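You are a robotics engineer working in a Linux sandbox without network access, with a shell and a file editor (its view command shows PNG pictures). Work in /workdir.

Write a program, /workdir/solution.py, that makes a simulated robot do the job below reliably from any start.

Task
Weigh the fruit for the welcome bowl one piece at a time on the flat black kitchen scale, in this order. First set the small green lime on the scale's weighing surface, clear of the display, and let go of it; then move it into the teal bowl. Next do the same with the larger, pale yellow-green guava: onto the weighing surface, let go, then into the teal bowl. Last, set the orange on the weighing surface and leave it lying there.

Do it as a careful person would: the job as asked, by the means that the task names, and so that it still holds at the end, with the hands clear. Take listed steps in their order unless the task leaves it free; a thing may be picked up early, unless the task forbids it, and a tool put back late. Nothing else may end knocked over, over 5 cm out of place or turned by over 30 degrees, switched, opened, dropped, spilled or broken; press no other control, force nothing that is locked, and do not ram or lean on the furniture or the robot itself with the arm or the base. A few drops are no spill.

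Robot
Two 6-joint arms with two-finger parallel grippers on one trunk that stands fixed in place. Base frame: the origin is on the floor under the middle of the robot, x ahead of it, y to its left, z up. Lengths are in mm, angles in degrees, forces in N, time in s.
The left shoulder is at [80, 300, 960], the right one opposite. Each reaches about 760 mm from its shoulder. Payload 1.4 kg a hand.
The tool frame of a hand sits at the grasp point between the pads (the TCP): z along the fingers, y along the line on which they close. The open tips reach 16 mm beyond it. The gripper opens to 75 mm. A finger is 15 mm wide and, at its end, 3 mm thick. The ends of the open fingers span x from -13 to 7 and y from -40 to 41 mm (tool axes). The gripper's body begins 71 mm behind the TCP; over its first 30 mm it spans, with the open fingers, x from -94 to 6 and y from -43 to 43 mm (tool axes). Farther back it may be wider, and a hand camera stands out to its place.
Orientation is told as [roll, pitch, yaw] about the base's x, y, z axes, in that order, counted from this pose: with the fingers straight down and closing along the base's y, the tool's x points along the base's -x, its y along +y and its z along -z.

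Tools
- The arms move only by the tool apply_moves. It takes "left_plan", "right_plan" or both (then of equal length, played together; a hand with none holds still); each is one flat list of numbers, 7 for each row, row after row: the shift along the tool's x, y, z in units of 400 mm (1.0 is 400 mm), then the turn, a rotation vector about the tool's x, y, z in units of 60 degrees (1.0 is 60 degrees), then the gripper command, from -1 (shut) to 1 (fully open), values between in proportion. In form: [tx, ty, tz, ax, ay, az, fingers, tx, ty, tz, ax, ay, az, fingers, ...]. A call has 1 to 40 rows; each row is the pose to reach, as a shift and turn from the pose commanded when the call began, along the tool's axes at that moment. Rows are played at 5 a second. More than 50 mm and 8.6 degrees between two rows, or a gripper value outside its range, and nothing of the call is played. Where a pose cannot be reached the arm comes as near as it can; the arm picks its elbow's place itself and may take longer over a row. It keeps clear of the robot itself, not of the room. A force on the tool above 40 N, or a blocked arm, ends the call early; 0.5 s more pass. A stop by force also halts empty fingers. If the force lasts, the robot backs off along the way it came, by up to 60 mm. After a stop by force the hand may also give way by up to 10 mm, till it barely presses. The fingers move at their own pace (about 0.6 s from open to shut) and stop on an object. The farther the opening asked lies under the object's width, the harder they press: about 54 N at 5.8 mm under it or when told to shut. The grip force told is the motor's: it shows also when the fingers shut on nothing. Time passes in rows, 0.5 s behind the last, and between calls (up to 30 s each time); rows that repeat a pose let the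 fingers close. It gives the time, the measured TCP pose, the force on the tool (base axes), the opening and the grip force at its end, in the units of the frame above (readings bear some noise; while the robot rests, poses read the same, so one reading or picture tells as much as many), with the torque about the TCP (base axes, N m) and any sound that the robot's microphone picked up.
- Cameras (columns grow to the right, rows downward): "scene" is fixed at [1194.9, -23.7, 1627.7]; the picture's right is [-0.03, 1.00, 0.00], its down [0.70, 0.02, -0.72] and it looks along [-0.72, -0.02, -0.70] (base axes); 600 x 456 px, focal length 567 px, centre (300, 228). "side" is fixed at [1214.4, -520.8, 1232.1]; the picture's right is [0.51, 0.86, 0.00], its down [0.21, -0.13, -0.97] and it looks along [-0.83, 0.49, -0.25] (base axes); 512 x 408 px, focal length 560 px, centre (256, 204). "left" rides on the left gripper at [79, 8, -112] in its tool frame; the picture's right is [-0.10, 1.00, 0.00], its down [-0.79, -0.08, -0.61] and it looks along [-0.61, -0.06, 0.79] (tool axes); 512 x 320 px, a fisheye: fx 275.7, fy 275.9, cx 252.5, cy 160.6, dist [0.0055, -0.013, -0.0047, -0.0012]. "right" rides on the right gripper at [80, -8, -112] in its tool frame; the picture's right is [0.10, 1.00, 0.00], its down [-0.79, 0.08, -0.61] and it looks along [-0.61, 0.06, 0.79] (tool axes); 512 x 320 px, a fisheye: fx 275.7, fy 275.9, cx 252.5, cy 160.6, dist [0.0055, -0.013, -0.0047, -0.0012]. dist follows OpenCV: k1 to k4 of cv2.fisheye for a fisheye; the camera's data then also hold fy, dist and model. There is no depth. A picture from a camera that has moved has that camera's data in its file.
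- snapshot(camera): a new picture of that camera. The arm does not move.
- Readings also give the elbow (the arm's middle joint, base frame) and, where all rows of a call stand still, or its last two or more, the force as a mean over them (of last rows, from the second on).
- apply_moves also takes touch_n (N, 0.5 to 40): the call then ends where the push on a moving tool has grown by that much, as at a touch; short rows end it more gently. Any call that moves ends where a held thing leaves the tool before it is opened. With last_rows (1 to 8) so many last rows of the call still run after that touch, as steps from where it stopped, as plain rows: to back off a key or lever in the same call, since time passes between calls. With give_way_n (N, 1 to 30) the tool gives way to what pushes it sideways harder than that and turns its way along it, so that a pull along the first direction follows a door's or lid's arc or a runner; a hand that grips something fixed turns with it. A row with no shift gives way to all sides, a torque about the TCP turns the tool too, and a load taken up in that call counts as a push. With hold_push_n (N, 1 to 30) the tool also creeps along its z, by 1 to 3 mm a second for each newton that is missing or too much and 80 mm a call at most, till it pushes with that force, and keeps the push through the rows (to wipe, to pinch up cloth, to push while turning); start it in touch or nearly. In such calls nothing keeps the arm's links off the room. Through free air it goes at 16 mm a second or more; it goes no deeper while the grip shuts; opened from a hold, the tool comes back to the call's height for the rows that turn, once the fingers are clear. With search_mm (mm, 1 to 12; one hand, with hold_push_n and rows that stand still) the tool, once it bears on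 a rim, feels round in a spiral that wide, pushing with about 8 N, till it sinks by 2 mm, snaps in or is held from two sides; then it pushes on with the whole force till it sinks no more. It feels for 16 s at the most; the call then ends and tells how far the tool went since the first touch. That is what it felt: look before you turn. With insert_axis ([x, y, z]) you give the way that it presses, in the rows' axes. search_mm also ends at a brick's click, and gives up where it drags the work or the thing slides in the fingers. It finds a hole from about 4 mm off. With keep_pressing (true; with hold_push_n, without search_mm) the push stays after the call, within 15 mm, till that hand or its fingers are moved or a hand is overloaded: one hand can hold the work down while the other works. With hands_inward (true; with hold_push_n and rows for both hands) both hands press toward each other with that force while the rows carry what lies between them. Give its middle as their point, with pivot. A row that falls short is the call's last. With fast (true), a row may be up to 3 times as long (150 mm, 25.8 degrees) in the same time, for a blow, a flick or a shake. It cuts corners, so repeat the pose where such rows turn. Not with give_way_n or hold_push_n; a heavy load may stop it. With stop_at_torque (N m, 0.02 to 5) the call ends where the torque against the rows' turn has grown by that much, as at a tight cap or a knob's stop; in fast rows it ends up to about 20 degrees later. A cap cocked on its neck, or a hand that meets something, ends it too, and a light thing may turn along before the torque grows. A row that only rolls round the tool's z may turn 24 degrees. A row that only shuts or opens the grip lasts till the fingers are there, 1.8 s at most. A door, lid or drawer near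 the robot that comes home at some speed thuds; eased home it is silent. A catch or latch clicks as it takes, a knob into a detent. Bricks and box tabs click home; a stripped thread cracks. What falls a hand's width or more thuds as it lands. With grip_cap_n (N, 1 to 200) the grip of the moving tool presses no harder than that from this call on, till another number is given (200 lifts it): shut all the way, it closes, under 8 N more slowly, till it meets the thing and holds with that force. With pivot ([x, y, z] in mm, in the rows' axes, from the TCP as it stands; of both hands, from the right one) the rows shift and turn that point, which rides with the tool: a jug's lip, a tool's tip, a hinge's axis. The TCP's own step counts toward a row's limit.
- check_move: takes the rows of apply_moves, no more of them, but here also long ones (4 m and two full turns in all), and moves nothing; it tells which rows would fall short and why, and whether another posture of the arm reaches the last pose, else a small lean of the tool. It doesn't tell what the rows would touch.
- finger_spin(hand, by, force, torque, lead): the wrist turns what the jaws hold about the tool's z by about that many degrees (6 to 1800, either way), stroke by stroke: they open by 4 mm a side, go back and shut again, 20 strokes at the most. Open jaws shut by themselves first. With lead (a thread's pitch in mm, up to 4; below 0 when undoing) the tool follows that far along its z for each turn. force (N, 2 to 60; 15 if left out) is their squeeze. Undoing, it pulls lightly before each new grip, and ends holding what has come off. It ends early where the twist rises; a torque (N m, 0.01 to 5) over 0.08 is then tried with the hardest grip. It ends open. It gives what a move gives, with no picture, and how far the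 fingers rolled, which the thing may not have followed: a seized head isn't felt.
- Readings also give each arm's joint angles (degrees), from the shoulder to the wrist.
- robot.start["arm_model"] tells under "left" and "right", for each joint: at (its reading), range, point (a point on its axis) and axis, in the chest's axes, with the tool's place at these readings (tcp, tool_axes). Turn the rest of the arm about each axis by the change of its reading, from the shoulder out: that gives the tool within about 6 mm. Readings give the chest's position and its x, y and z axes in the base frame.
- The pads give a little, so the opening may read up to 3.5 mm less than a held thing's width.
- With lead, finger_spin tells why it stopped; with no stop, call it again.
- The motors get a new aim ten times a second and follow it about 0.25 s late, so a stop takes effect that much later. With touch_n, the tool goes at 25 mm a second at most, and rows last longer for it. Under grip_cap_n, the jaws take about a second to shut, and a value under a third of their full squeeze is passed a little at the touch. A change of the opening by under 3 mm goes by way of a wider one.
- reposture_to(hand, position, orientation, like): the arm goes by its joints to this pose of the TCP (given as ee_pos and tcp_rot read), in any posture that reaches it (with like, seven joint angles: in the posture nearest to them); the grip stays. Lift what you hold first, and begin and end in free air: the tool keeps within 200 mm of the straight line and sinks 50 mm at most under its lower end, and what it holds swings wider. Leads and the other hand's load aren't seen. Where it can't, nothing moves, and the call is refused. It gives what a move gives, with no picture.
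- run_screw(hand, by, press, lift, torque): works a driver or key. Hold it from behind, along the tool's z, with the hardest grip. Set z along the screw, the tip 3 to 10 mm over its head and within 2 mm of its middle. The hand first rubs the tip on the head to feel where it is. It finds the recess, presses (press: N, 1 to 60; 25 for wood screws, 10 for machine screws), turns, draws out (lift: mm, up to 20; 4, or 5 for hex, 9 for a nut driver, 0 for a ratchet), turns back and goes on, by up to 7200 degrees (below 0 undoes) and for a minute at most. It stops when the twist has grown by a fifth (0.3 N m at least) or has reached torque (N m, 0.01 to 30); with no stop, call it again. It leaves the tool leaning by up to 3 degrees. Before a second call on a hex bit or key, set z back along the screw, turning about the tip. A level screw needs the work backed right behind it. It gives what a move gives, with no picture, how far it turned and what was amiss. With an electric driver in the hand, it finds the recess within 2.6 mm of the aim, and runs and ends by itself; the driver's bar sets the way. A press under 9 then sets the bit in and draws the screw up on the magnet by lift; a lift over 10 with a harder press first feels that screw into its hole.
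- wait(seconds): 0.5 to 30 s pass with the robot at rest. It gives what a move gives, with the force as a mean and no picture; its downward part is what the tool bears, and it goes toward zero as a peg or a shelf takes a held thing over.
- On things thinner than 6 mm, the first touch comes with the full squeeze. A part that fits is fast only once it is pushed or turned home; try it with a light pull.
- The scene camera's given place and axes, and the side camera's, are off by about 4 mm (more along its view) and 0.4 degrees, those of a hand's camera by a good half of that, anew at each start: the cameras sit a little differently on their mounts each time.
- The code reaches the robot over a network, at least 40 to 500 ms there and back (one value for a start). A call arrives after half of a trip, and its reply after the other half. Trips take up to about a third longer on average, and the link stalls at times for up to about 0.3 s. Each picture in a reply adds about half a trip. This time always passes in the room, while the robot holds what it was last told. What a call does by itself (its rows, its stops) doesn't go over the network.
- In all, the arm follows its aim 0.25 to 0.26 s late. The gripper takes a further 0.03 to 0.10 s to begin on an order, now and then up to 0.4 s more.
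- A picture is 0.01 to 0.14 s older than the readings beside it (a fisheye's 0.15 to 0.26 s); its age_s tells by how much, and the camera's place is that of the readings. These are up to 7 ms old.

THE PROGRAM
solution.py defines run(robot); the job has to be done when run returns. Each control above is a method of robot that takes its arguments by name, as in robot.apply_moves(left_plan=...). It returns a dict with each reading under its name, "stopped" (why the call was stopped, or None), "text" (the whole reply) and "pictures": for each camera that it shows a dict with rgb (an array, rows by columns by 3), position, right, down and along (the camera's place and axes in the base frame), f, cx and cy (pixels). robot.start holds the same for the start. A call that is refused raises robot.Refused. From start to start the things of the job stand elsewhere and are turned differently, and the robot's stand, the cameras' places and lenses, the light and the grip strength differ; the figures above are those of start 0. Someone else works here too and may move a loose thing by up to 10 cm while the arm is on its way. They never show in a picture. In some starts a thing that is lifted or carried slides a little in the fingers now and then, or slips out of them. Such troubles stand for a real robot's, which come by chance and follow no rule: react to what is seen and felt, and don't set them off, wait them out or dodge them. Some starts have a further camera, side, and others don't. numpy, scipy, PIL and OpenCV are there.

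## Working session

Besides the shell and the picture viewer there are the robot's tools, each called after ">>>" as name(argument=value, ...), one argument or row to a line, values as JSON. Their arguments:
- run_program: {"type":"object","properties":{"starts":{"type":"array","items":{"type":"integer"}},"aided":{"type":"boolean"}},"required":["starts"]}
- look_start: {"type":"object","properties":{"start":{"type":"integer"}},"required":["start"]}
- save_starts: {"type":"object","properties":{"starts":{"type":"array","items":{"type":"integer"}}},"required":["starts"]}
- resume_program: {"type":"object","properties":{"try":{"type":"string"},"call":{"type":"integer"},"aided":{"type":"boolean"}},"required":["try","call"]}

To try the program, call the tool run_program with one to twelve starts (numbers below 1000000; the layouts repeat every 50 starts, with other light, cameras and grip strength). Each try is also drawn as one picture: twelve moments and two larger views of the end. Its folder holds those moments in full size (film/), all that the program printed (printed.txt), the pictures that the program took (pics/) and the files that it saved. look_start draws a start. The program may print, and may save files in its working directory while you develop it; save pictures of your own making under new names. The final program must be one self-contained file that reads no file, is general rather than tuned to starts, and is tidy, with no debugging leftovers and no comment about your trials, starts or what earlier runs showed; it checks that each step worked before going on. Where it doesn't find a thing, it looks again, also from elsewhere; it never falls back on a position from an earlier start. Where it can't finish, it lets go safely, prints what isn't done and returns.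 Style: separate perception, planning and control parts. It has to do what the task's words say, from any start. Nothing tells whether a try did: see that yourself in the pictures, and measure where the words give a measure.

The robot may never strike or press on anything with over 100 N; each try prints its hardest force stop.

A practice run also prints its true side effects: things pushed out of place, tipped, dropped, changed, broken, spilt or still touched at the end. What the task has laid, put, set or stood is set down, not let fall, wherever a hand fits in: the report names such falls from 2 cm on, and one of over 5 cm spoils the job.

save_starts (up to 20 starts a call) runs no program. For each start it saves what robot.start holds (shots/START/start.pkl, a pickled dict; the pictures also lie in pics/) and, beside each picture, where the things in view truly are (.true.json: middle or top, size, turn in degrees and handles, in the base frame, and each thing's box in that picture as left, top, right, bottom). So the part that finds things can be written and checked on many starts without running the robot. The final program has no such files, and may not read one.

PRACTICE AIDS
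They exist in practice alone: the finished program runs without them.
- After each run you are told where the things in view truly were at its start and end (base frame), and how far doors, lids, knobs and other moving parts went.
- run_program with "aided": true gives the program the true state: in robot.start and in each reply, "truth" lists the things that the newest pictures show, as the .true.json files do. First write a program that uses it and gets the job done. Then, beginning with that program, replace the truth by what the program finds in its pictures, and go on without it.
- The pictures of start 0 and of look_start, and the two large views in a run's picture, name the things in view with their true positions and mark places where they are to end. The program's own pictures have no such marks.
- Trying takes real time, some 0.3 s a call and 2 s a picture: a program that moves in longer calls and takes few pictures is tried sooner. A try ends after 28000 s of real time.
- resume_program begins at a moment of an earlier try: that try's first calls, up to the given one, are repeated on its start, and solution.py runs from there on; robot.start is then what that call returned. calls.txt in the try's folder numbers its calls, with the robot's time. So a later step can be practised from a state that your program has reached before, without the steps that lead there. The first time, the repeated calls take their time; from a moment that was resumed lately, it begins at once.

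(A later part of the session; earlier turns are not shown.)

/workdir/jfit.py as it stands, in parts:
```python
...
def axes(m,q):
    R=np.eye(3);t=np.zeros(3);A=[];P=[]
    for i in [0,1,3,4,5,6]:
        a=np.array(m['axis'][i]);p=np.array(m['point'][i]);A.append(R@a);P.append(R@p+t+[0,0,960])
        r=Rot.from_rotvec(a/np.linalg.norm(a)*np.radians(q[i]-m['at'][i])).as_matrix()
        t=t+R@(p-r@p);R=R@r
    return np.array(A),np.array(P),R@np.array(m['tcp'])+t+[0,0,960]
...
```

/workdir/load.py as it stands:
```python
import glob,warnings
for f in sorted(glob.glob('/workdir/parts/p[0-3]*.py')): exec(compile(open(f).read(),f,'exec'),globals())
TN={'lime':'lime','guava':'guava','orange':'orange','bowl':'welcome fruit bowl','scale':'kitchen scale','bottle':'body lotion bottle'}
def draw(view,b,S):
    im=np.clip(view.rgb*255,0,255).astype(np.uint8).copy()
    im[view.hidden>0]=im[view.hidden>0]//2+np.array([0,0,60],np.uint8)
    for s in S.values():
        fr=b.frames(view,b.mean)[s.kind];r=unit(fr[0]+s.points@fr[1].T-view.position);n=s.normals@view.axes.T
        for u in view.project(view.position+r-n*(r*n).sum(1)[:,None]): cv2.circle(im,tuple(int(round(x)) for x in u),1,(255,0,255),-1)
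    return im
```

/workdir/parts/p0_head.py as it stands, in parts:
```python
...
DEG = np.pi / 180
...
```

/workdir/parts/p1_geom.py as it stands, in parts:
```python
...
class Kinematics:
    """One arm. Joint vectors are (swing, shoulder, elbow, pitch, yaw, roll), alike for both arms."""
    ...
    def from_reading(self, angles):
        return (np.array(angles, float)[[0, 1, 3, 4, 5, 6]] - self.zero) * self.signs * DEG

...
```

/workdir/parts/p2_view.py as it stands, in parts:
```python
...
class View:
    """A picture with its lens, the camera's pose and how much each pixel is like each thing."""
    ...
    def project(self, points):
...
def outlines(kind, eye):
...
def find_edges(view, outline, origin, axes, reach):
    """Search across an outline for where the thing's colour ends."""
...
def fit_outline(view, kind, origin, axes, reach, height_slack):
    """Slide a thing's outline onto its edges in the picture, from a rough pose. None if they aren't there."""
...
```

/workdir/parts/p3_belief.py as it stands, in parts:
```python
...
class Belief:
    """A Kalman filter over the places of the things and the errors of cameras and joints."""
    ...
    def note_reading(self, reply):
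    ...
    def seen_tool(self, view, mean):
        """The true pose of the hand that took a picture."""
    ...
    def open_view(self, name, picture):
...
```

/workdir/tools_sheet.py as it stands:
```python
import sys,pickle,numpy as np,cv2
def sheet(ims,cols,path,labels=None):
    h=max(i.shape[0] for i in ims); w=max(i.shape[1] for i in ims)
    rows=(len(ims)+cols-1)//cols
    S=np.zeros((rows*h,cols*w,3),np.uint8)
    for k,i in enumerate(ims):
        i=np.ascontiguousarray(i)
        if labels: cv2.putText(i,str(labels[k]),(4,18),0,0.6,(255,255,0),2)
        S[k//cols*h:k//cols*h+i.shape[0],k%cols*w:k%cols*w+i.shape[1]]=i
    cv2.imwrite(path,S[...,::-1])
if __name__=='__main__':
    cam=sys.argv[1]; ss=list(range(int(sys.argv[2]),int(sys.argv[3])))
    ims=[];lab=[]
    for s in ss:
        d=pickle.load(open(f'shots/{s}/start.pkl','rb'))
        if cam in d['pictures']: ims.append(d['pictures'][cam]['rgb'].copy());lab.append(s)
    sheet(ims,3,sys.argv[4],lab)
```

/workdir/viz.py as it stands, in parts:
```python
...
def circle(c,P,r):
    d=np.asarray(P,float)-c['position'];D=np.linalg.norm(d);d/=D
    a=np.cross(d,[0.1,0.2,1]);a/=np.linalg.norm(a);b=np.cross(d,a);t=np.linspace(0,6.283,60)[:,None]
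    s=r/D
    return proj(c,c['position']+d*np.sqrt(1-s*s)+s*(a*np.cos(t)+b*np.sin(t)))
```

>>> run_program(
  starts=[2,1],
  aided=true,
)

```text
start 2: the program ran to its end; ended at 69 s after 81 calls; force stops 1, the hardest at 40 N; side effects: none; picture: runs/008_start2/film.png
truly, at the start (base frame, mm): lime middle [498.0, 269.0, 893.0], turned 59.0 degrees; kitchen scale pan top [500.0, -8.0, 893.0], turned 180.0 degrees; welcome fruit bowl middle [701.0, 20.0, 906.0], turned -89.0 degrees; guava middle [740.0, -206.0, 904.0], turned -18.0 degrees; orange middle [620.0, -213.0, 909.0], turned -153.0 degrees; kitchen scale tare button middle [445.0, 96.0, 894.0], slid to -0.0 (shut 0.0, open 2.0); body lotion bottle middle [620.0, 180.0, 930.0], turned 75.0 degrees; kitchen scale middle [500.0, 10.0, 884.0], turned 180.0 degrees; gift basket middle [700.0, 430.0, 897.0], turned 94.0 degrees; rose wine bottle middle [648.0, -522.0, 1036.0], turned 122.0 degrees
truly, at the end (base frame, mm): lime middle [498.0, 269.0, 893.0], turned 59.0 degrees; kitchen scale pan top [500.0, -8.0, 893.0], turned 180.0 degrees; welcome fruit bowl middle [701.0, 20.0, 906.0], turned -89.0 degrees; guava middle [740.0, -206.0, 904.0], turned -18.0 degrees; orange middle [620.0, -213.0, 909.0], turned -153.0 degrees; kitchen scale middle [500.0, 10.0, 884.0], turned 180.0 degrees; kitchen scale tare button middle [445.0, 96.0, 894.0], slid to -0.0 (shut 0.0, open 2.0); body lotion bottle middle [620.0, 180.0, 930.0], turned 75.0 degrees; gift basket middle [700.0, 430.0, 897.0], turned 94.0 degrees; wrapped aloe gift soap middle [795.0, 250.0, 885.0], turned 160.0 degrees; gadget top drawer middle [651.0, -54.0, 590.0], slid to 0.0 (shut 0.0, open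 425.0)
truly, parts that move: kitchen scale tare button slides from 0 (shut) to 2 (open) mm: -0 at the start, -0 to -0 on the way, -0 at the end; gadget top drawer slides from 0 (shut) to 425 (open) mm: 0 at the start, 0 to 0 on the way, 0 at the end
rep 1.1 [-0.2  0.6  0.4  0.  -0.1 -0.1] [-1.6 -0.6 -4.7]
time_s: 1.1
left_ee_pos: [305.3, 297.7, 884.2]
left_tcp_rot: [-0.3, 0.1, -0.5]
left_wrist_force: [0.4, -1.2, -1.1]
left_moment: [-0.06, -0.04, 0.01]
left_grip_width: 75.1
left_gripper_force: 0.0
left_joint angles: [0.3, 8.0, 0.0, 118.4, 53.7, 89.7, -0.2]
left_elbow: [118.6, 300.0, 1224.2]
right_ee_pos: [351.6, -300.7, 990.7]
right_tcp_rot: [0.1, -9.0, -0.1]
right_wrist_force: [-3.4, -0.6, -3.5]
right_moment: [0.02, -0.07, 0.04]
right_grip_width: 74.9
right_gripper_force: 0.1
right_joint angles: [-0.2, 5.6, 0.0, 95.4, 70.0, 89.9, -0.1]
right_elbow: [105.2, -301.4, 1223.5]
chest position: [0.1, 
40 [631. -34. 995.] t 5.0 qerr [-0.1 -0.7  0.   0.4] [-0.1 -0.6  0.   0.4] perr [-0.9 -2.   5.7] [-0.9 -1.8  5.6] px [-0.0, -0.0, 0.0, -0.0] F [-4.1 -2.3 -0.7]
30 [ 616.  -41. 1053.] t 2.0 qerr [ 0.   0.2 -0.2 -0.1] [ 0.   0.2 -0.2 -0.1] perr [ 1.2  0.3 -1.1] [ 1.2  0.5 -0.7] px [0.4, 0.4, 0.3, 0.2] F [-3.7 -1.8 -3.1]
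20 [ 615.  -42. 1072.] t 2.0 qerr [ 0.  -0.6  0.1 -0.4] [ 0.  -0.5  0.  -0.4] perr [ 0.  -0.4  6.2] [ 0.  -0.2  6.3] px [0.1, 0.1, 0.1, 0.0] F [-6.5 -2.9 -3.3]
14 [ 618.  -40. 1074.] t 1.7 qerr [ 0.  -0.7  0.9 -0.8] [ 0.  -0.7  0.9 -0.8] perr [ 0.2 -0.4  3.2] [ 0.2 -0.3  3.4] px [0.8, 0.3, 0.3, 0.1] F [-6.6 -3.4 -3.8]
9 [ 620.  -39. 1075.] t 1.6 qerr [ 0.  -1.1  2.1 -0.8] [ 0.  -1.1  3.1 -0.8] perr [-1.4 -0.9 -0.7] [-2.2 -1.1 -7.9] px [-0.5, -0.4, -0.5, -0.2] F [-19.7  -9.4 -12. ]
STOP stopped in row 4 (right hand): the force on the tool passed its limit at 40 N (the readings are from after the stop); the commanded pose is now the measured one
5 [ 616.  -41. 1044.] t 1.4 qerr [ 0.  -1.9  8.5 -2.2] [ 0.  -1.8  8.6 -2.4] perr [0. 0. 0.] [ 0.6  0.1 -1.7] px [11.0, -12.8, -12.2, 0.1] F [9.5 4.1 3.9]
20 [ 615.  -42. 1072.] t 1.6 qerr [-0.1 -0.2 -0.8 -0. ] [ 0.  -0.3 -0.2 -0. ] perr [ 0.6 -0.9  7.6] [-0.2 -0.7  3.7] px [-23.6, -16.7, -11.3, -0.0] F [8.1 3.3 4.6]
60 [ 563.  -66. 1047.] t 3.6 qerr [ 0.1 -0.1 -0.5 -0. ] [ 0.1 -0.1 -0.5 -0. ] perr [0.6 1.1 3.8] [0.5 1.1 3.8] px [-0.0, -0.0, -0.0, -0.0] F [4.9 2.8 2.1]
9 [ 620.  -39. 1075.] t 4.4 qerr [ 0.  -2.6  1.7 -1.5] [ 0.  -2.5  2.2 -1.5] perr [-1.9 -1.3 19.7] [-2.1 -1.4 15.3] px [33.4, 25.7, 18.5, -0.3] F [-14.1  -7.1  -7.6]
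60 [ 563.  -66. 1047.] t 4.4 qerr [ 0.1 -0.1 -1.2 -0. ] [ 0.1 -0.2 -0.7 -0. ] perr [2.4 1.4 9.8] [1.3 0.8 5.8] px [-17.3, -6.4, -0.6, -0.3] F [6.8 3.  3.2]

start 1: the program ran to its end; ended at 96 s after 81 calls; force stops 0; side effects: none; picture: runs/008_start1/film.png
truly, at the start (base frame, mm): lime middle [516.0, 208.0, 893.0], turned -33.0 degrees; kitchen scale pan top [470.0, 12.0, 893.0], turned 180.0 degrees; welcome fruit bowl middle [719.0, 70.0, 906.0], turned -83.0 degrees; guava middle [632.0, -227.0, 904.0], turned 28.0 degrees; orange middle [483.0, -142.0, 909.0], turned 110.0 degrees; kitchen scale tare button middle [415.0, 116.0, 894.0], slid to -0.0 (shut 0.0, open 2.0); kitchen scale middle [470.0, 30.0, 884.0], turned 180.0 degrees; body lotion bottle middle [620.0, 230.0, 930.0], turned 75.0 degrees; gift basket middle [670.0, 450.0, 897.0], turned 94.0 degrees; rose wine bottle middle [648.0, -472.0, 1036.0], turned 122.0 degrees
truly, at the end (base frame, mm): lime middle [516.0, 208.0, 893.0], turned -33.0 degrees; kitchen scale pan top [470.0, 12.0, 893.0], turned 180.0 degrees; welcome fruit bowl middle [719.0, 70.0, 906.0], turned -83.0 degrees; guava middle [632.0, -227.0, 904.0], turned 28.0 degrees; orange middle [483.0, -142.0, 909.0], turned 110.0 degrees; kitchen scale middle [470.0, 30.0, 884.0], turned 180.0 degrees; kitchen scale tare button middle [415.0, 116.0, 894.0], slid to -0.0 (shut 0.0, open 2.0); body lotion bottle middle [620.0, 230.0, 930.0], turned 75.0 degrees; gift basket middle [670.0, 450.0, 897.0], turned 94.0 degrees; rose wine bottle middle [648.0, -472.0, 1036.0], turned 122.0 degrees; wrapped aloe gift soap middle [765.0, 270.0, 885.0], turned 160.0 degrees
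truly, parts that move: kitchen scale tare button slides from 0 (shut) to 2 (open) mm: -0 at the start, -0 to -0 on the way, -0 at the end; gadget top drawer slides from 0 (shut) to 425 (open) mm: 0 at the start, 0 to 0 on the way, 0 at the end
rep 1.3 [ 0.   0.5  0.3 -0.2  0.  -0.2] [ 0.   0.1 -3.8]
time_s: 1.3
left_ee_pos: [306.2, 298.0, 885.2]
left_tcp_rot: [-0.4, -0.2, -0.6]
left_wrist_force: [-0.2, -0.8, 0.0]
left_moment: [-0.01, -0.01, 0.01]
left_grip_width: 74.9
left_gripper_force: 0.0
left_joint angles: [0.3, 7.9, 0.0, 118.2, 53.7, 89.6, -0.3]
left_elbow: [115.7, 301.1, 1223.9]
right_ee_pos: [352.9, -300.0, 991.3]
right_tcp_rot: [0.0, -9.4, 0.2]
right_wrist_force: [2.1, -0.6, 0.7]
right_moment: [0.02, -0.01, 0.07]
right_grip_width: 75.0
right_gripper_force: 0.1
right_joint angles: [0.0, 5.5, 0.0, 95.3, 69.8, 90.0, -0.2]
right_elbow: [106.7, -298.8, 1222.6]
chest position: [-0.2, 0.
40 [630. -34. 995.] t 5.2 qerr [-0.1 -0.8  0.3  0.8] [-0.1 -0.7  0.3  0.8] perr [-2.7 -2.9  3.5] [-2.7 -2.5  3.5] px [0.3, 0.2, 0.2, 0.1] F [-4.1 -2.3 -0.5]
30 [ 615.  -41. 1053.] t 2.6 qerr [-0.1  0.8  0.6 -0.2] [-0.1  0.7  0.6 -0.2] perr [  1.4  -0.3 -11.9] [  1.1  -0.1 -10.9] px [0.9, 0.8, 0.7, 0.3] F [ 0.3 -0.4 -1.6]
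20 [ 614.  -41. 1072.] t 2.7 qerr [-0.1 -0.5  0.2 -0.1] [-0.1 -0.5  0.1 -0.1] perr [-0.4 -1.2  4.7] [-0.3 -1.   4.9] px [0.2, 0.2, 0.1, 0.0] F [-5.9 -2.6 -3. ]
14 [ 618.  -40. 1074.] t 2.1 qerr [-0.1 -0.4 -0.5  0.4] [-0.1 -0.3 -0.5  0.4] perr [-0.5 -1.1  6. ] [-0.5 -1.   5.9] px [-0.1, -0.0, -0.0, -0.0] F [-2.5 -1.9 -0.9]
9 [ 620.  -39. 1075.] t 2.3 qerr [-0.1 -0.3 -0.3  0.2] [ 0.  -0.3 -0.4  0.2] perr [-0.5 -0.7  5.3] [-0.6 -0.6  5.5] px [-0.0, 0.0, 0.0, 0.0] F [-3.2 -1.7 -0.6]
5 [ 621.  -39. 1075.] t 2.2 qerr [ 0.  -0.6  0.  -0.1] [ 0.  -0.6  0.  -0.1] perr [-0.5 -0.4  6. ] [-0.5 -0.4  6.5] px [0.1, 0.1, 0.1, 0.1] F [-2.9 -1.7  0.5]
20 [ 614.  -41. 1072.] t 2.8 qerr [0.  0.8 0.3 0.3] [0.  0.8 0.3 0.3] perr [  0.3   0.3 -10.6] [  0.2   0.3 -10.6] px [0.3, 0.3, 0.3, 0.2] F [5.1 1.6 1.2]
60 [ 562.  -66. 1047.] t 4.3 qerr [ 0.   1.  -0.6  0.7] [ 0.   0.9 -0.5  0.7] perr [ 1.1  0.3 -6.7] [ 0.9  0.3 -6.6] px [-0.1, -0.1, -0.1, -0.0] F [4.2 2.3 1.1]
9 [ 620.  -39. 1075.] t 5.1 qerr [ 0.  -0.2 -0.7  0.5] [ 0.  -0.2 -0.7  0.5] perr [-0.7 -0.5  5.8] [-0.6 -0.4  5.7] px [0.0, 0.0, 0.1, 0.0] F [-3.8 -1.7 -0.6]
60 [ 562.  -66. 1047.] t 5.1 qerr [ 0.   1.  -0.7  0.8] [ 0.   1.  -0.6  0.8] perr [ 1.1  0.7 -6.7] [ 0.9  0.7 -6.8] px [0.0, 0.0, -0.0, -0.0] F [4.5 1.5 1.5]
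```

```bash
cd /workdir && cat > t_dbg.py <<'E'
from load import *
import pickle,sys,time
from tools_sheet import sheet
np.set_printoptions(suppress=True,linewidth=200,precision=1)
L=pickle.load(open(f'runs/008_start2/log.pkl','rb'));st=L[-1][2];k=Kinematics(st,'right');print(k.low/DEG,k.high/DEG,k.lengths,k.tool)
ims=[]
def sh(a,b,r0,r1,c0,c1):
    g=lambda r:cv2.cvtColor(r['rgb'],cv2.COLOR_RGB2GRAY)[r0:r1,c0:c1].astype(np.float32)
    return np.round(cv2.phaseCorrelate(g(a),g(b),cv2.createHanningWindow((c1-c0,r1-r0),cv2.CV_32F))[0][1],1)
ref=L[4][2]['pictures']['right']
for i,(tag,cam,snap,last) in enumerate(L[:-1]):
    p=snap['pictures'][cam];v=View(cam,p)
    print(tag,'t',last['time_s'],'age',p['age_s'],'read pitch %.1f'%(np.arcsin(v.axes[2,2])/DEG),v.position,'bg shift',sh(ref,p,135,250,195,305), (k.from_reading(last['right_joint angles'])/DEG)[1:4])
    if i in (19,24,40,43,45,49): ims.append(p['rgb'].copy())
sheet(ims,3,'view/a.png')
E
python t_dbg.py; cat runs/008_start2/calls.txt | head -30
```

```text
[-148.  -88.    2.  -88.  -88. -118.] [173. 118. 175.  88.  88. 118.] [264.  252.2  74. ] [ 44.   -0.  166.3]
40 t 6.1 age 0.232 read pitch 2.9 [507.2 -99.3 999. ] bg shift -0.1 [44.3 53.8 26.6]
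40 t 6.1 age 0.235 read pitch 2.9 [507.2 -99.3 998.9] bg shift -0.1 [44.3 53.8 26.6]
40 t 6.1 age 0.228 read pitch 2.9 [507.2 -99.3 998.9] bg shift -0.1 [44.3 53.8 26.6]
40 t 8.3 age 0.212 read pitch 2.9 [507.2 -99.2 998.9] bg shift -0.1 [44.3 53.8 26.6]
40 t 10.1 age 0.207 read pitch 2.9 [507.2 -99.1 998.8] bg shift 0.0 [44.4 53.8 26.6]
30 t 12.1 age 0.207 read pitch 2.7 [ 494.4 -104.3 1051. ] bg shift -1.3 [43.2 43.6 38.1]
30 t 12.1 age 0.22 read pitch 2.7 [ 494.4 -104.3 1051. ] bg shift -1.2 [43.2 43.6 38.1]
30 t 12.1 age 0.233 read pitch 2.7 [ 494.4 -104.3 1051. ] bg shift -1.3 [43.2 43.6 38.1]
30 t 14.2 age 0.207 read pitch 2.7 [ 494.5 -104.3 1051.1] bg shift -1.3 [43.2 43.6 38.1]
30 t 16.0 age 0.215 read pitch 2.7 [ 494.5 -104.2 1051.2] bg shift -1.4 [43.2 43.6 38.1]
20 t 18.0 age 0.219 read pitch 3.5 [ 492.6 -105.  1075.4] bg shift -6.1 [45.4 33.9 44.8]
20 t 18.0 age 0.212 read pitch 3.5 [ 492.6 -105.  1075.4] bg shift -5.9 [45.4 33.9 44.8]
20 t 18.0 age 0.215 read pitch 3.5 [ 492.6 -104.9 1075.4] bg shift -6.1 [45.4 33.9 44.8]
20 t 20.1 age 0.209 read pitch 3.5 [ 492.6 -104.9 1075.4] bg shift -6.1 [45.4 33.9 44.8]
20 t 21.9 age 0.227 read pitch 3.5 [ 492.6 -104.8 1075.4] bg shift -6.2 [45.5 33.8 44.8]
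14 t 23.6 age 0.219 read pitch 3.2 [ 496.  -103.6 1074.5] bg shift -4.2 [48.3 28.7 47.4]
14 t 23.6 age 0.212 read pitch 3.2 [ 496.  -103.6 1074.5] bg shift -4.6 [48.3 28.7 47.4]
14 t 23.6 age 0.211 read pitch 3.2 [ 496.  -103.6 1074.6] bg shift -4.8 [48.3 28.7 47.4]
14 t 25.7 age 0.219 read pitch 3.2 [ 496.  -103.6 1074.6] bg shift -4.9 [48.3 28.7 47.4]
14 t 27.5 age 0.234 read pitch 3.3 [ 496.1 -103.5 1074.7] bg shift -5.1 [48.3 28.7 47.4]
9 t 29.1 age 0.216 read pitch 1.7 [ 495.8 -103.7 1070.4] bg shift 3.6 [50.4 24.9 49.9]
9 t 29.1 age 0.205 read pitch 1.5 [ 495.5 -103.7 1069.2] bg shift 3.6 [50.4 24.9 49.9]
9 t 29.1 age 0.228 read pitch 1.5 [ 495.5 -103.7 1069.2] bg shift 4.2 [50.4 24.9 49.9]
9 t 31.3 age 0.212 read pitch 1.4 [ 495.5 -103.7 1069.1] bg shift 4.3 [50.4 25.9 49.9]
9 t 33.3 age 0.213 read pitch 1.4 [ 495.5 -103.7 1068.9] bg shift 4.0 [50.4 25.9 49.9]
5 t 34.7 age 0.225 read pitch -1.4 [ 494.6 -104.1 1055. ] bg shift 24.1 [51.6 27.3 50.5]
5 t 34.7 age 0.205 read pitch -2.7 [ 494.6 -104.2 1047.8] bg shift 12.5 [51.6 27.3 50.5]
5 t 34.7 age 0.228 read pitch -3.6 [ 493.8 -104.4 1044.2] bg shift 12.5 [51.6 27.3 50.5]
5 t 36.9 age 0.222 read pitch -1.8 [ 495.  -103.7 1052. ] bg shift 20.4 [51.7 27.4 50.3]
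5 t 38.7 age 0.23 read pitch -1.8 [ 495.  -103.7 1052.1] bg shift 20.3 [51.7 27.4 50.3]
20 t 40.3 age 0.222 read pitch 3.5 [ 493.4 -105.6 1076.2] bg shift -17.6 [45.8 33.  45.2]
20 t 40.3 age 0.225 read pitch 3.5 [ 493.3 -105.6 1075.9] bg shift -15.7 [45.8 33.  45.2]
20 t 40.3 age 0.228 read pitch 3.3 [ 493.  -105.8 1075.1] bg shift -10.6 [45.8 33.  45.2]
20 t 42.4 age 0.222 read pitch 3.1 [ 492.6 -105.5 1074. ] bg shift -3.7 [45.7 33.6 45.2]
20 t 44.2 age 0.23 read pitch 3.1 [ 492.5 -105.6 1074. ] bg shift -3.3 [45.7 33.6 45.2]
60 t 47.8 age 0.226 read pitch 3.1 [ 441.1 -128.  1049.3] bg shift -3.9 [24.9 73.3 26.2]
60 t 47.8 age 0.205 read pitch 3.1 [ 441.1 -128.  1049.3] bg shift -3.9 [24.9 73.3 26.2]
60 t 47.8 age 0.231 read pitch 3.1 [ 441.1 -128.  1049.3] bg shift -3.9 [24.9 73.3 26.2]
60 t 50.0 age 0.202 read pitch 3.1 [ 441.1 -128.  1049.3] bg shift -3.9 [24.9 73.3 26.2]
60 t 51.8 age 0.22 read pitch 3.1 [ 441.  -128.  1049.3] bg shift -3.9 [24.9 73.3 26.2]
9 t 56.2 age 0.217 read pitch 5.1 [ 495.8 -103.5 1087.8] bg shift 10.5 [48.9 24.5 49.2]
9 t 56.2 age 0.23 read pitch 5.0 [ 495.8 -103.5 1087.7] bg shift 5.1 [48.9 24.5 49.2]
9 t 56.2 age 0.233 read pitch 5.1 [ 495.9 -103.5 1087.8] bg shift 1.2 [48.9 24.5 49.2]
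9 t 58.3 age 0.217 read pitch 4.4 [ 495.7 -103.6 1084.9] bg shift -10.8 [49.  25.  49.2]
9 t 60.1 age 0.225 read pitch 4.4 [ 495.7 -103.6 1084.8] bg shift -10.7 [49.  25.  49.2]
60 t 64.5 age 0.232 read pitch 3.9 [ 442.8 -128.  1053. ] bg shift -13.8 [24.9 72.6 26.2]
60 t 64.5 age 0.211 read pitch 3.5 [ 441.9 -128.3 1050.8] bg shift -8.3 [24.9 72.6 26.2]
60 t 64.5 age 0.234 read pitch 3.5 [ 441.9 -128.3 1050.8] bg shift -5.2 [24.9 72.6 26.2]
60 t 66.7 age 0.219 read pitch 3.4 [ 441.9 -128.3 1050.7] bg shift -5.2 [24.9 73.1 26.2]
60 t 68.5 age 0.203 read pitch 3.4 [ 441.8 -128.4 1050.7] bg shift -5.1 [24.8 73.1 26.2]
1 1.1 s reposture_to
2 6.1 s apply_moves
3 6.2 s snapshot
4 6.4 s snapshot
5 6.6 s snapshot
6 8.3 s wait
7 8.4 s snapshot
8 10.1 s wait
9 10.2 s snapshot
10 12.1 s apply_moves
11 12.2 s snapshot
12 12.4 s snapshot
13 12.6 s snapshot
14 14.2 s wait
15 14.3 s snapshot
16 16.0 s wait
17 16.1 s snapshot
18 18.0 s apply_moves
19 18.1 s snapshot
20 18.3 s snapshot
21 18.5 s snapshot
22 20.1 s wait
23 20.3 s snapshot
24 21.9 s wait
25 22.1 s snapshot
26 23.6 s apply_moves
27 23.7 s snapshot
28 23.8 s snapshot
29 24.0 s snapshot
30 25.7 s wait
```

View /workdir/view/a.png

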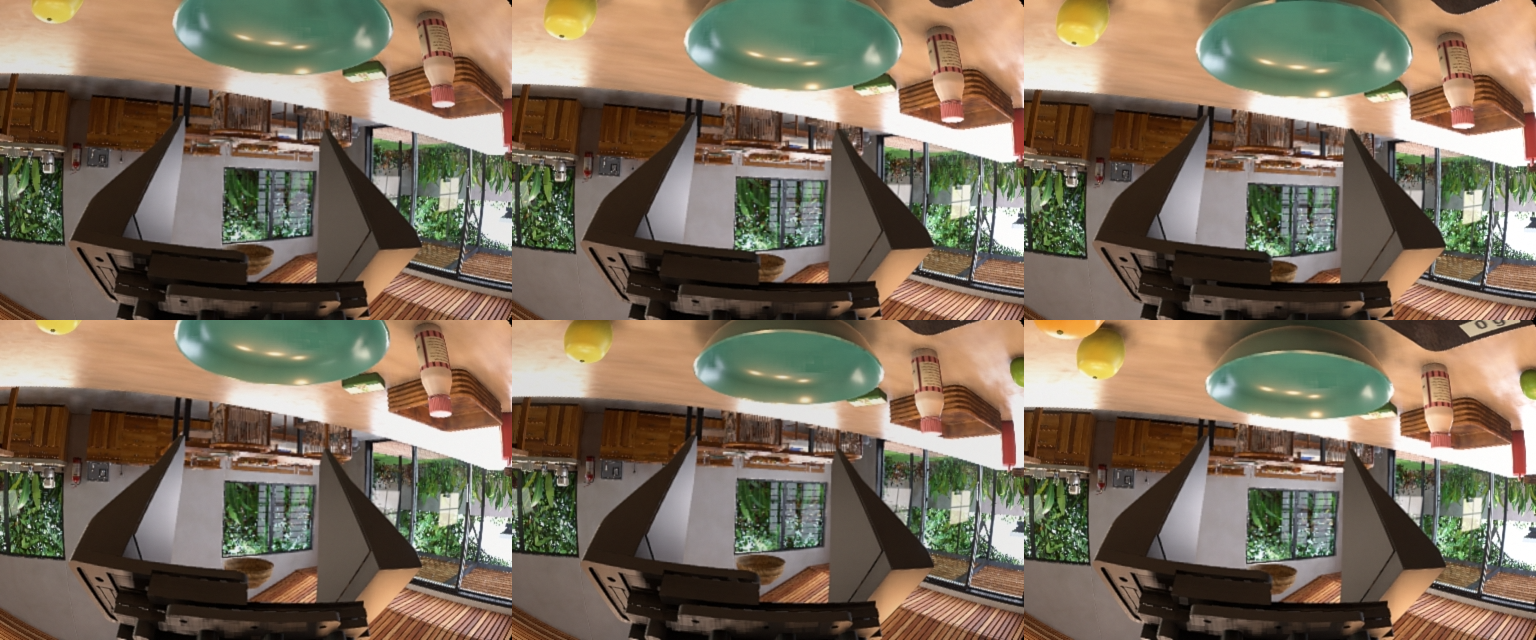

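```bash
cd /workdir && cat > t_fing.py <<'E'
from load import *
import pickle,sys,time
from tools_sheet import sheet
np.set_printoptions(suppress=True,linewidth=200,precision=1)
ims=[];RES=[];OFF=[]
for s in range(1,7):
    L=pickle.load(open(f'runs/006_start{s}/log.pkl','rb'));st=L[-1][2]
    for i in (0,1,3,9,10,12):
        tag,cam,snap,last=L[i];b=Belief(st);b.note_reading(last);v=b.open_view(cam,snap['pictures'][cam])
        tcp,ax=b.seen_tool(v,b.mean);f=fit_outline(v,'fingers',tcp,ax,10,60.)
        if f is None: print(s,i,None);continue
        o=outlines('fingers',None)[0];pts,nor,sig,vis,fo=find_edges(v,o,f.origin,f.axes,4)
        d=f.origin+pts@f.axes.T-v.position;m=(d*nor).sum(1);m[~fo]=np.nan
        RES.append(m);OFF.append((f.origin-tcp)@ax)
        print(s,cam,i,(f.origin-tcp)@ax,'%.2f'%f.support,last[cam+'_grip_width'])
        if i in (0,9) and s<4:
            im=cv2.resize(np.uint8(np.clip(v.rgb**.6*255,0,255))[80:290,60:450],None,fx=2.4,fy=2.4,interpolation=cv2.INTER_CUBIC)
            for u,ok in zip(v.project(f.origin+pts@f.axes.T),fo): cv2.circle(im,tuple(int(round(x)) for x in ((u-[60,80]+.5)*2.4-.5)),2,(255,0,255) if ok else (0,0,255),-1)
            ims.append(im)
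print(np.mean(OFF,0),np.std(OFF,0))
R=np.array(RES);np.set_printoptions(precision=2);print(np.nanmedian(R,0).reshape(2,8,4).transpose(0,2,1));print(np.isfinite(R).mean(0).reshape(2,8,4).transpose(0,2,1))
sheet(ims,2,'view/a.png')
E
python t_fing.py
```

```text
1 right 0 [-2.1  0.8  0.5] 0.98 75.0
1 right 1 [-2.2  0.8  0.9] 0.62 75.0
1 right 3 [-2.3  0.9  1.4] 0.64 75.0
1 left 9 [ 3.3 -0.3 -8.1] 0.78 74.9
1 left 10 [ 3.3 -0.3 -8.1] 0.66 74.9
1 left 12 [ 3.3 -0.3 -7.9] 0.72 74.9
2 right 0 [ 4.8  1.9 -5.4] 0.97 74.9
2 right 1 [ 4.8  1.9 -5.4] 0.86 74.9
2 right 3 [ 4.9  1.9 -5.6] 0.88 74.9
2 left 9 [-3.  -0.7  0.5] 0.78 75.1
2 left 10 [-2.7 -0.7  0.3] 0.62 75.1
2 left 12 [-2.8 -0.7  0.6] 0.75 75.1
3 right 0 [ 0.5 -1.5 -1.8] 0.94 74.8
3 right 1 [ 0.7 -1.5 -2.1] 0.56 74.8
3 right 3 [ 0.2 -1.5 -0.7] 0.81 74.8
3 left 9 [ 1.4 -0.4 -1.4] 0.81 75.0
3 left 10 [ 1.9 -0.3 -2.8] 0.66 75.0
3 left 12 [ 1.8 -0.1 -2.3] 0.81 75.0
4 right 0 [ 4.9 -2.5 -2.5] 0.98 75.3
4 right 1 [ 5.  -2.5 -2.6] 0.56 75.3
4 right 3 [ 4.7 -2.6 -1.9] 0.78 75.3
4 left 9 [ 1.   0.7 -2.4] 0.80 75.0
4 left 10 [ 1.1  0.6 -2.6] 0.59 75.0
4 left 12 [ 0.9  0.7 -1.5] 0.72 75.0
5 right 0 [-0.4  1.4 -0.9] 0.81 75.2
5 right 1 [-0.4  1.4 -1. ] 0.61 75.2
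5 right 3 [-0.7  1.3 -0.1] 0.75 75.2
5 left 9 [ 3.   0.3 -3.4] 0.91 75.1
5 left 10 [ 2.8  0.4 -2.6] 0.77 75.1
5 left 12 [ 3.7  0.4 -4.9] 0.44 75.1
6 right 0 [ 2.7  0.9 -2. ] 0.91 75.0
6 right 1 [ 2.9  1.  -2.5] 0.75 75.0
6 right 3 [ 2.5  0.9 -1.5] 0.62 75.0
6 left 9 [1.1 0.6 0. ] 0.69 75.0
6 left 10 [0.6 0.4 1.8] 0.50 75.0
6 12 None
[ 1.5  0.1 -2.2] [2.4 1.2 2.5]
[[[ 0.23  0.23  0.15  0.16  0.19  0.11  0.13  0.03]
  [-0.25 -0.26 -0.2  -0.18 -0.05 -0.04 -0.07  0.12]
  [-0.2  -0.3  -0.33 -0.31 -0.15 -0.06 -0.02  0.11]
  [ 0.23  0.29  0.29  0.37  0.42  0.41  0.42  0.5 ]]

 [[ 0.29  0.25  0.25  0.23  0.18  0.17  0.15  0.07]
  [-0.3  -0.27 -0.2  -0.17 -0.15 -0.13 -0.07  0.1 ]
  [-0.31 -0.3  -0.34 -0.4  -0.3  -0.09 -0.02  0.08]
  [ 0.22  0.22  0.3   0.3   0.39  0.42  0.45  0.51]]]
[[[0.77 0.74 0.77 0.71 0.71 0.77 0.71 0.69]
  [0.71 0.71 0.69 0.66 0.6  0.63 0.71 0.66]
  [0.71 0.71 0.77 0.8  0.71 0.77 0.71 0.71]
  [0.71 0.66 0.66 0.66 0.71 0.66 0.66 0.74]]

 [[0.77 0.74 0.8  0.86 0.86 0.86 0.86 0.86]
  [0.77 0.77 0.77 0.86 0.91 0.83 0.8  0.83]
  [0.74 0.77 0.83 0.77 0.86 0.86 0.8  0.8 ]
  [0.86 0.86 0.83 0.83 0.8  0.74 0.74 0.66]]]
```

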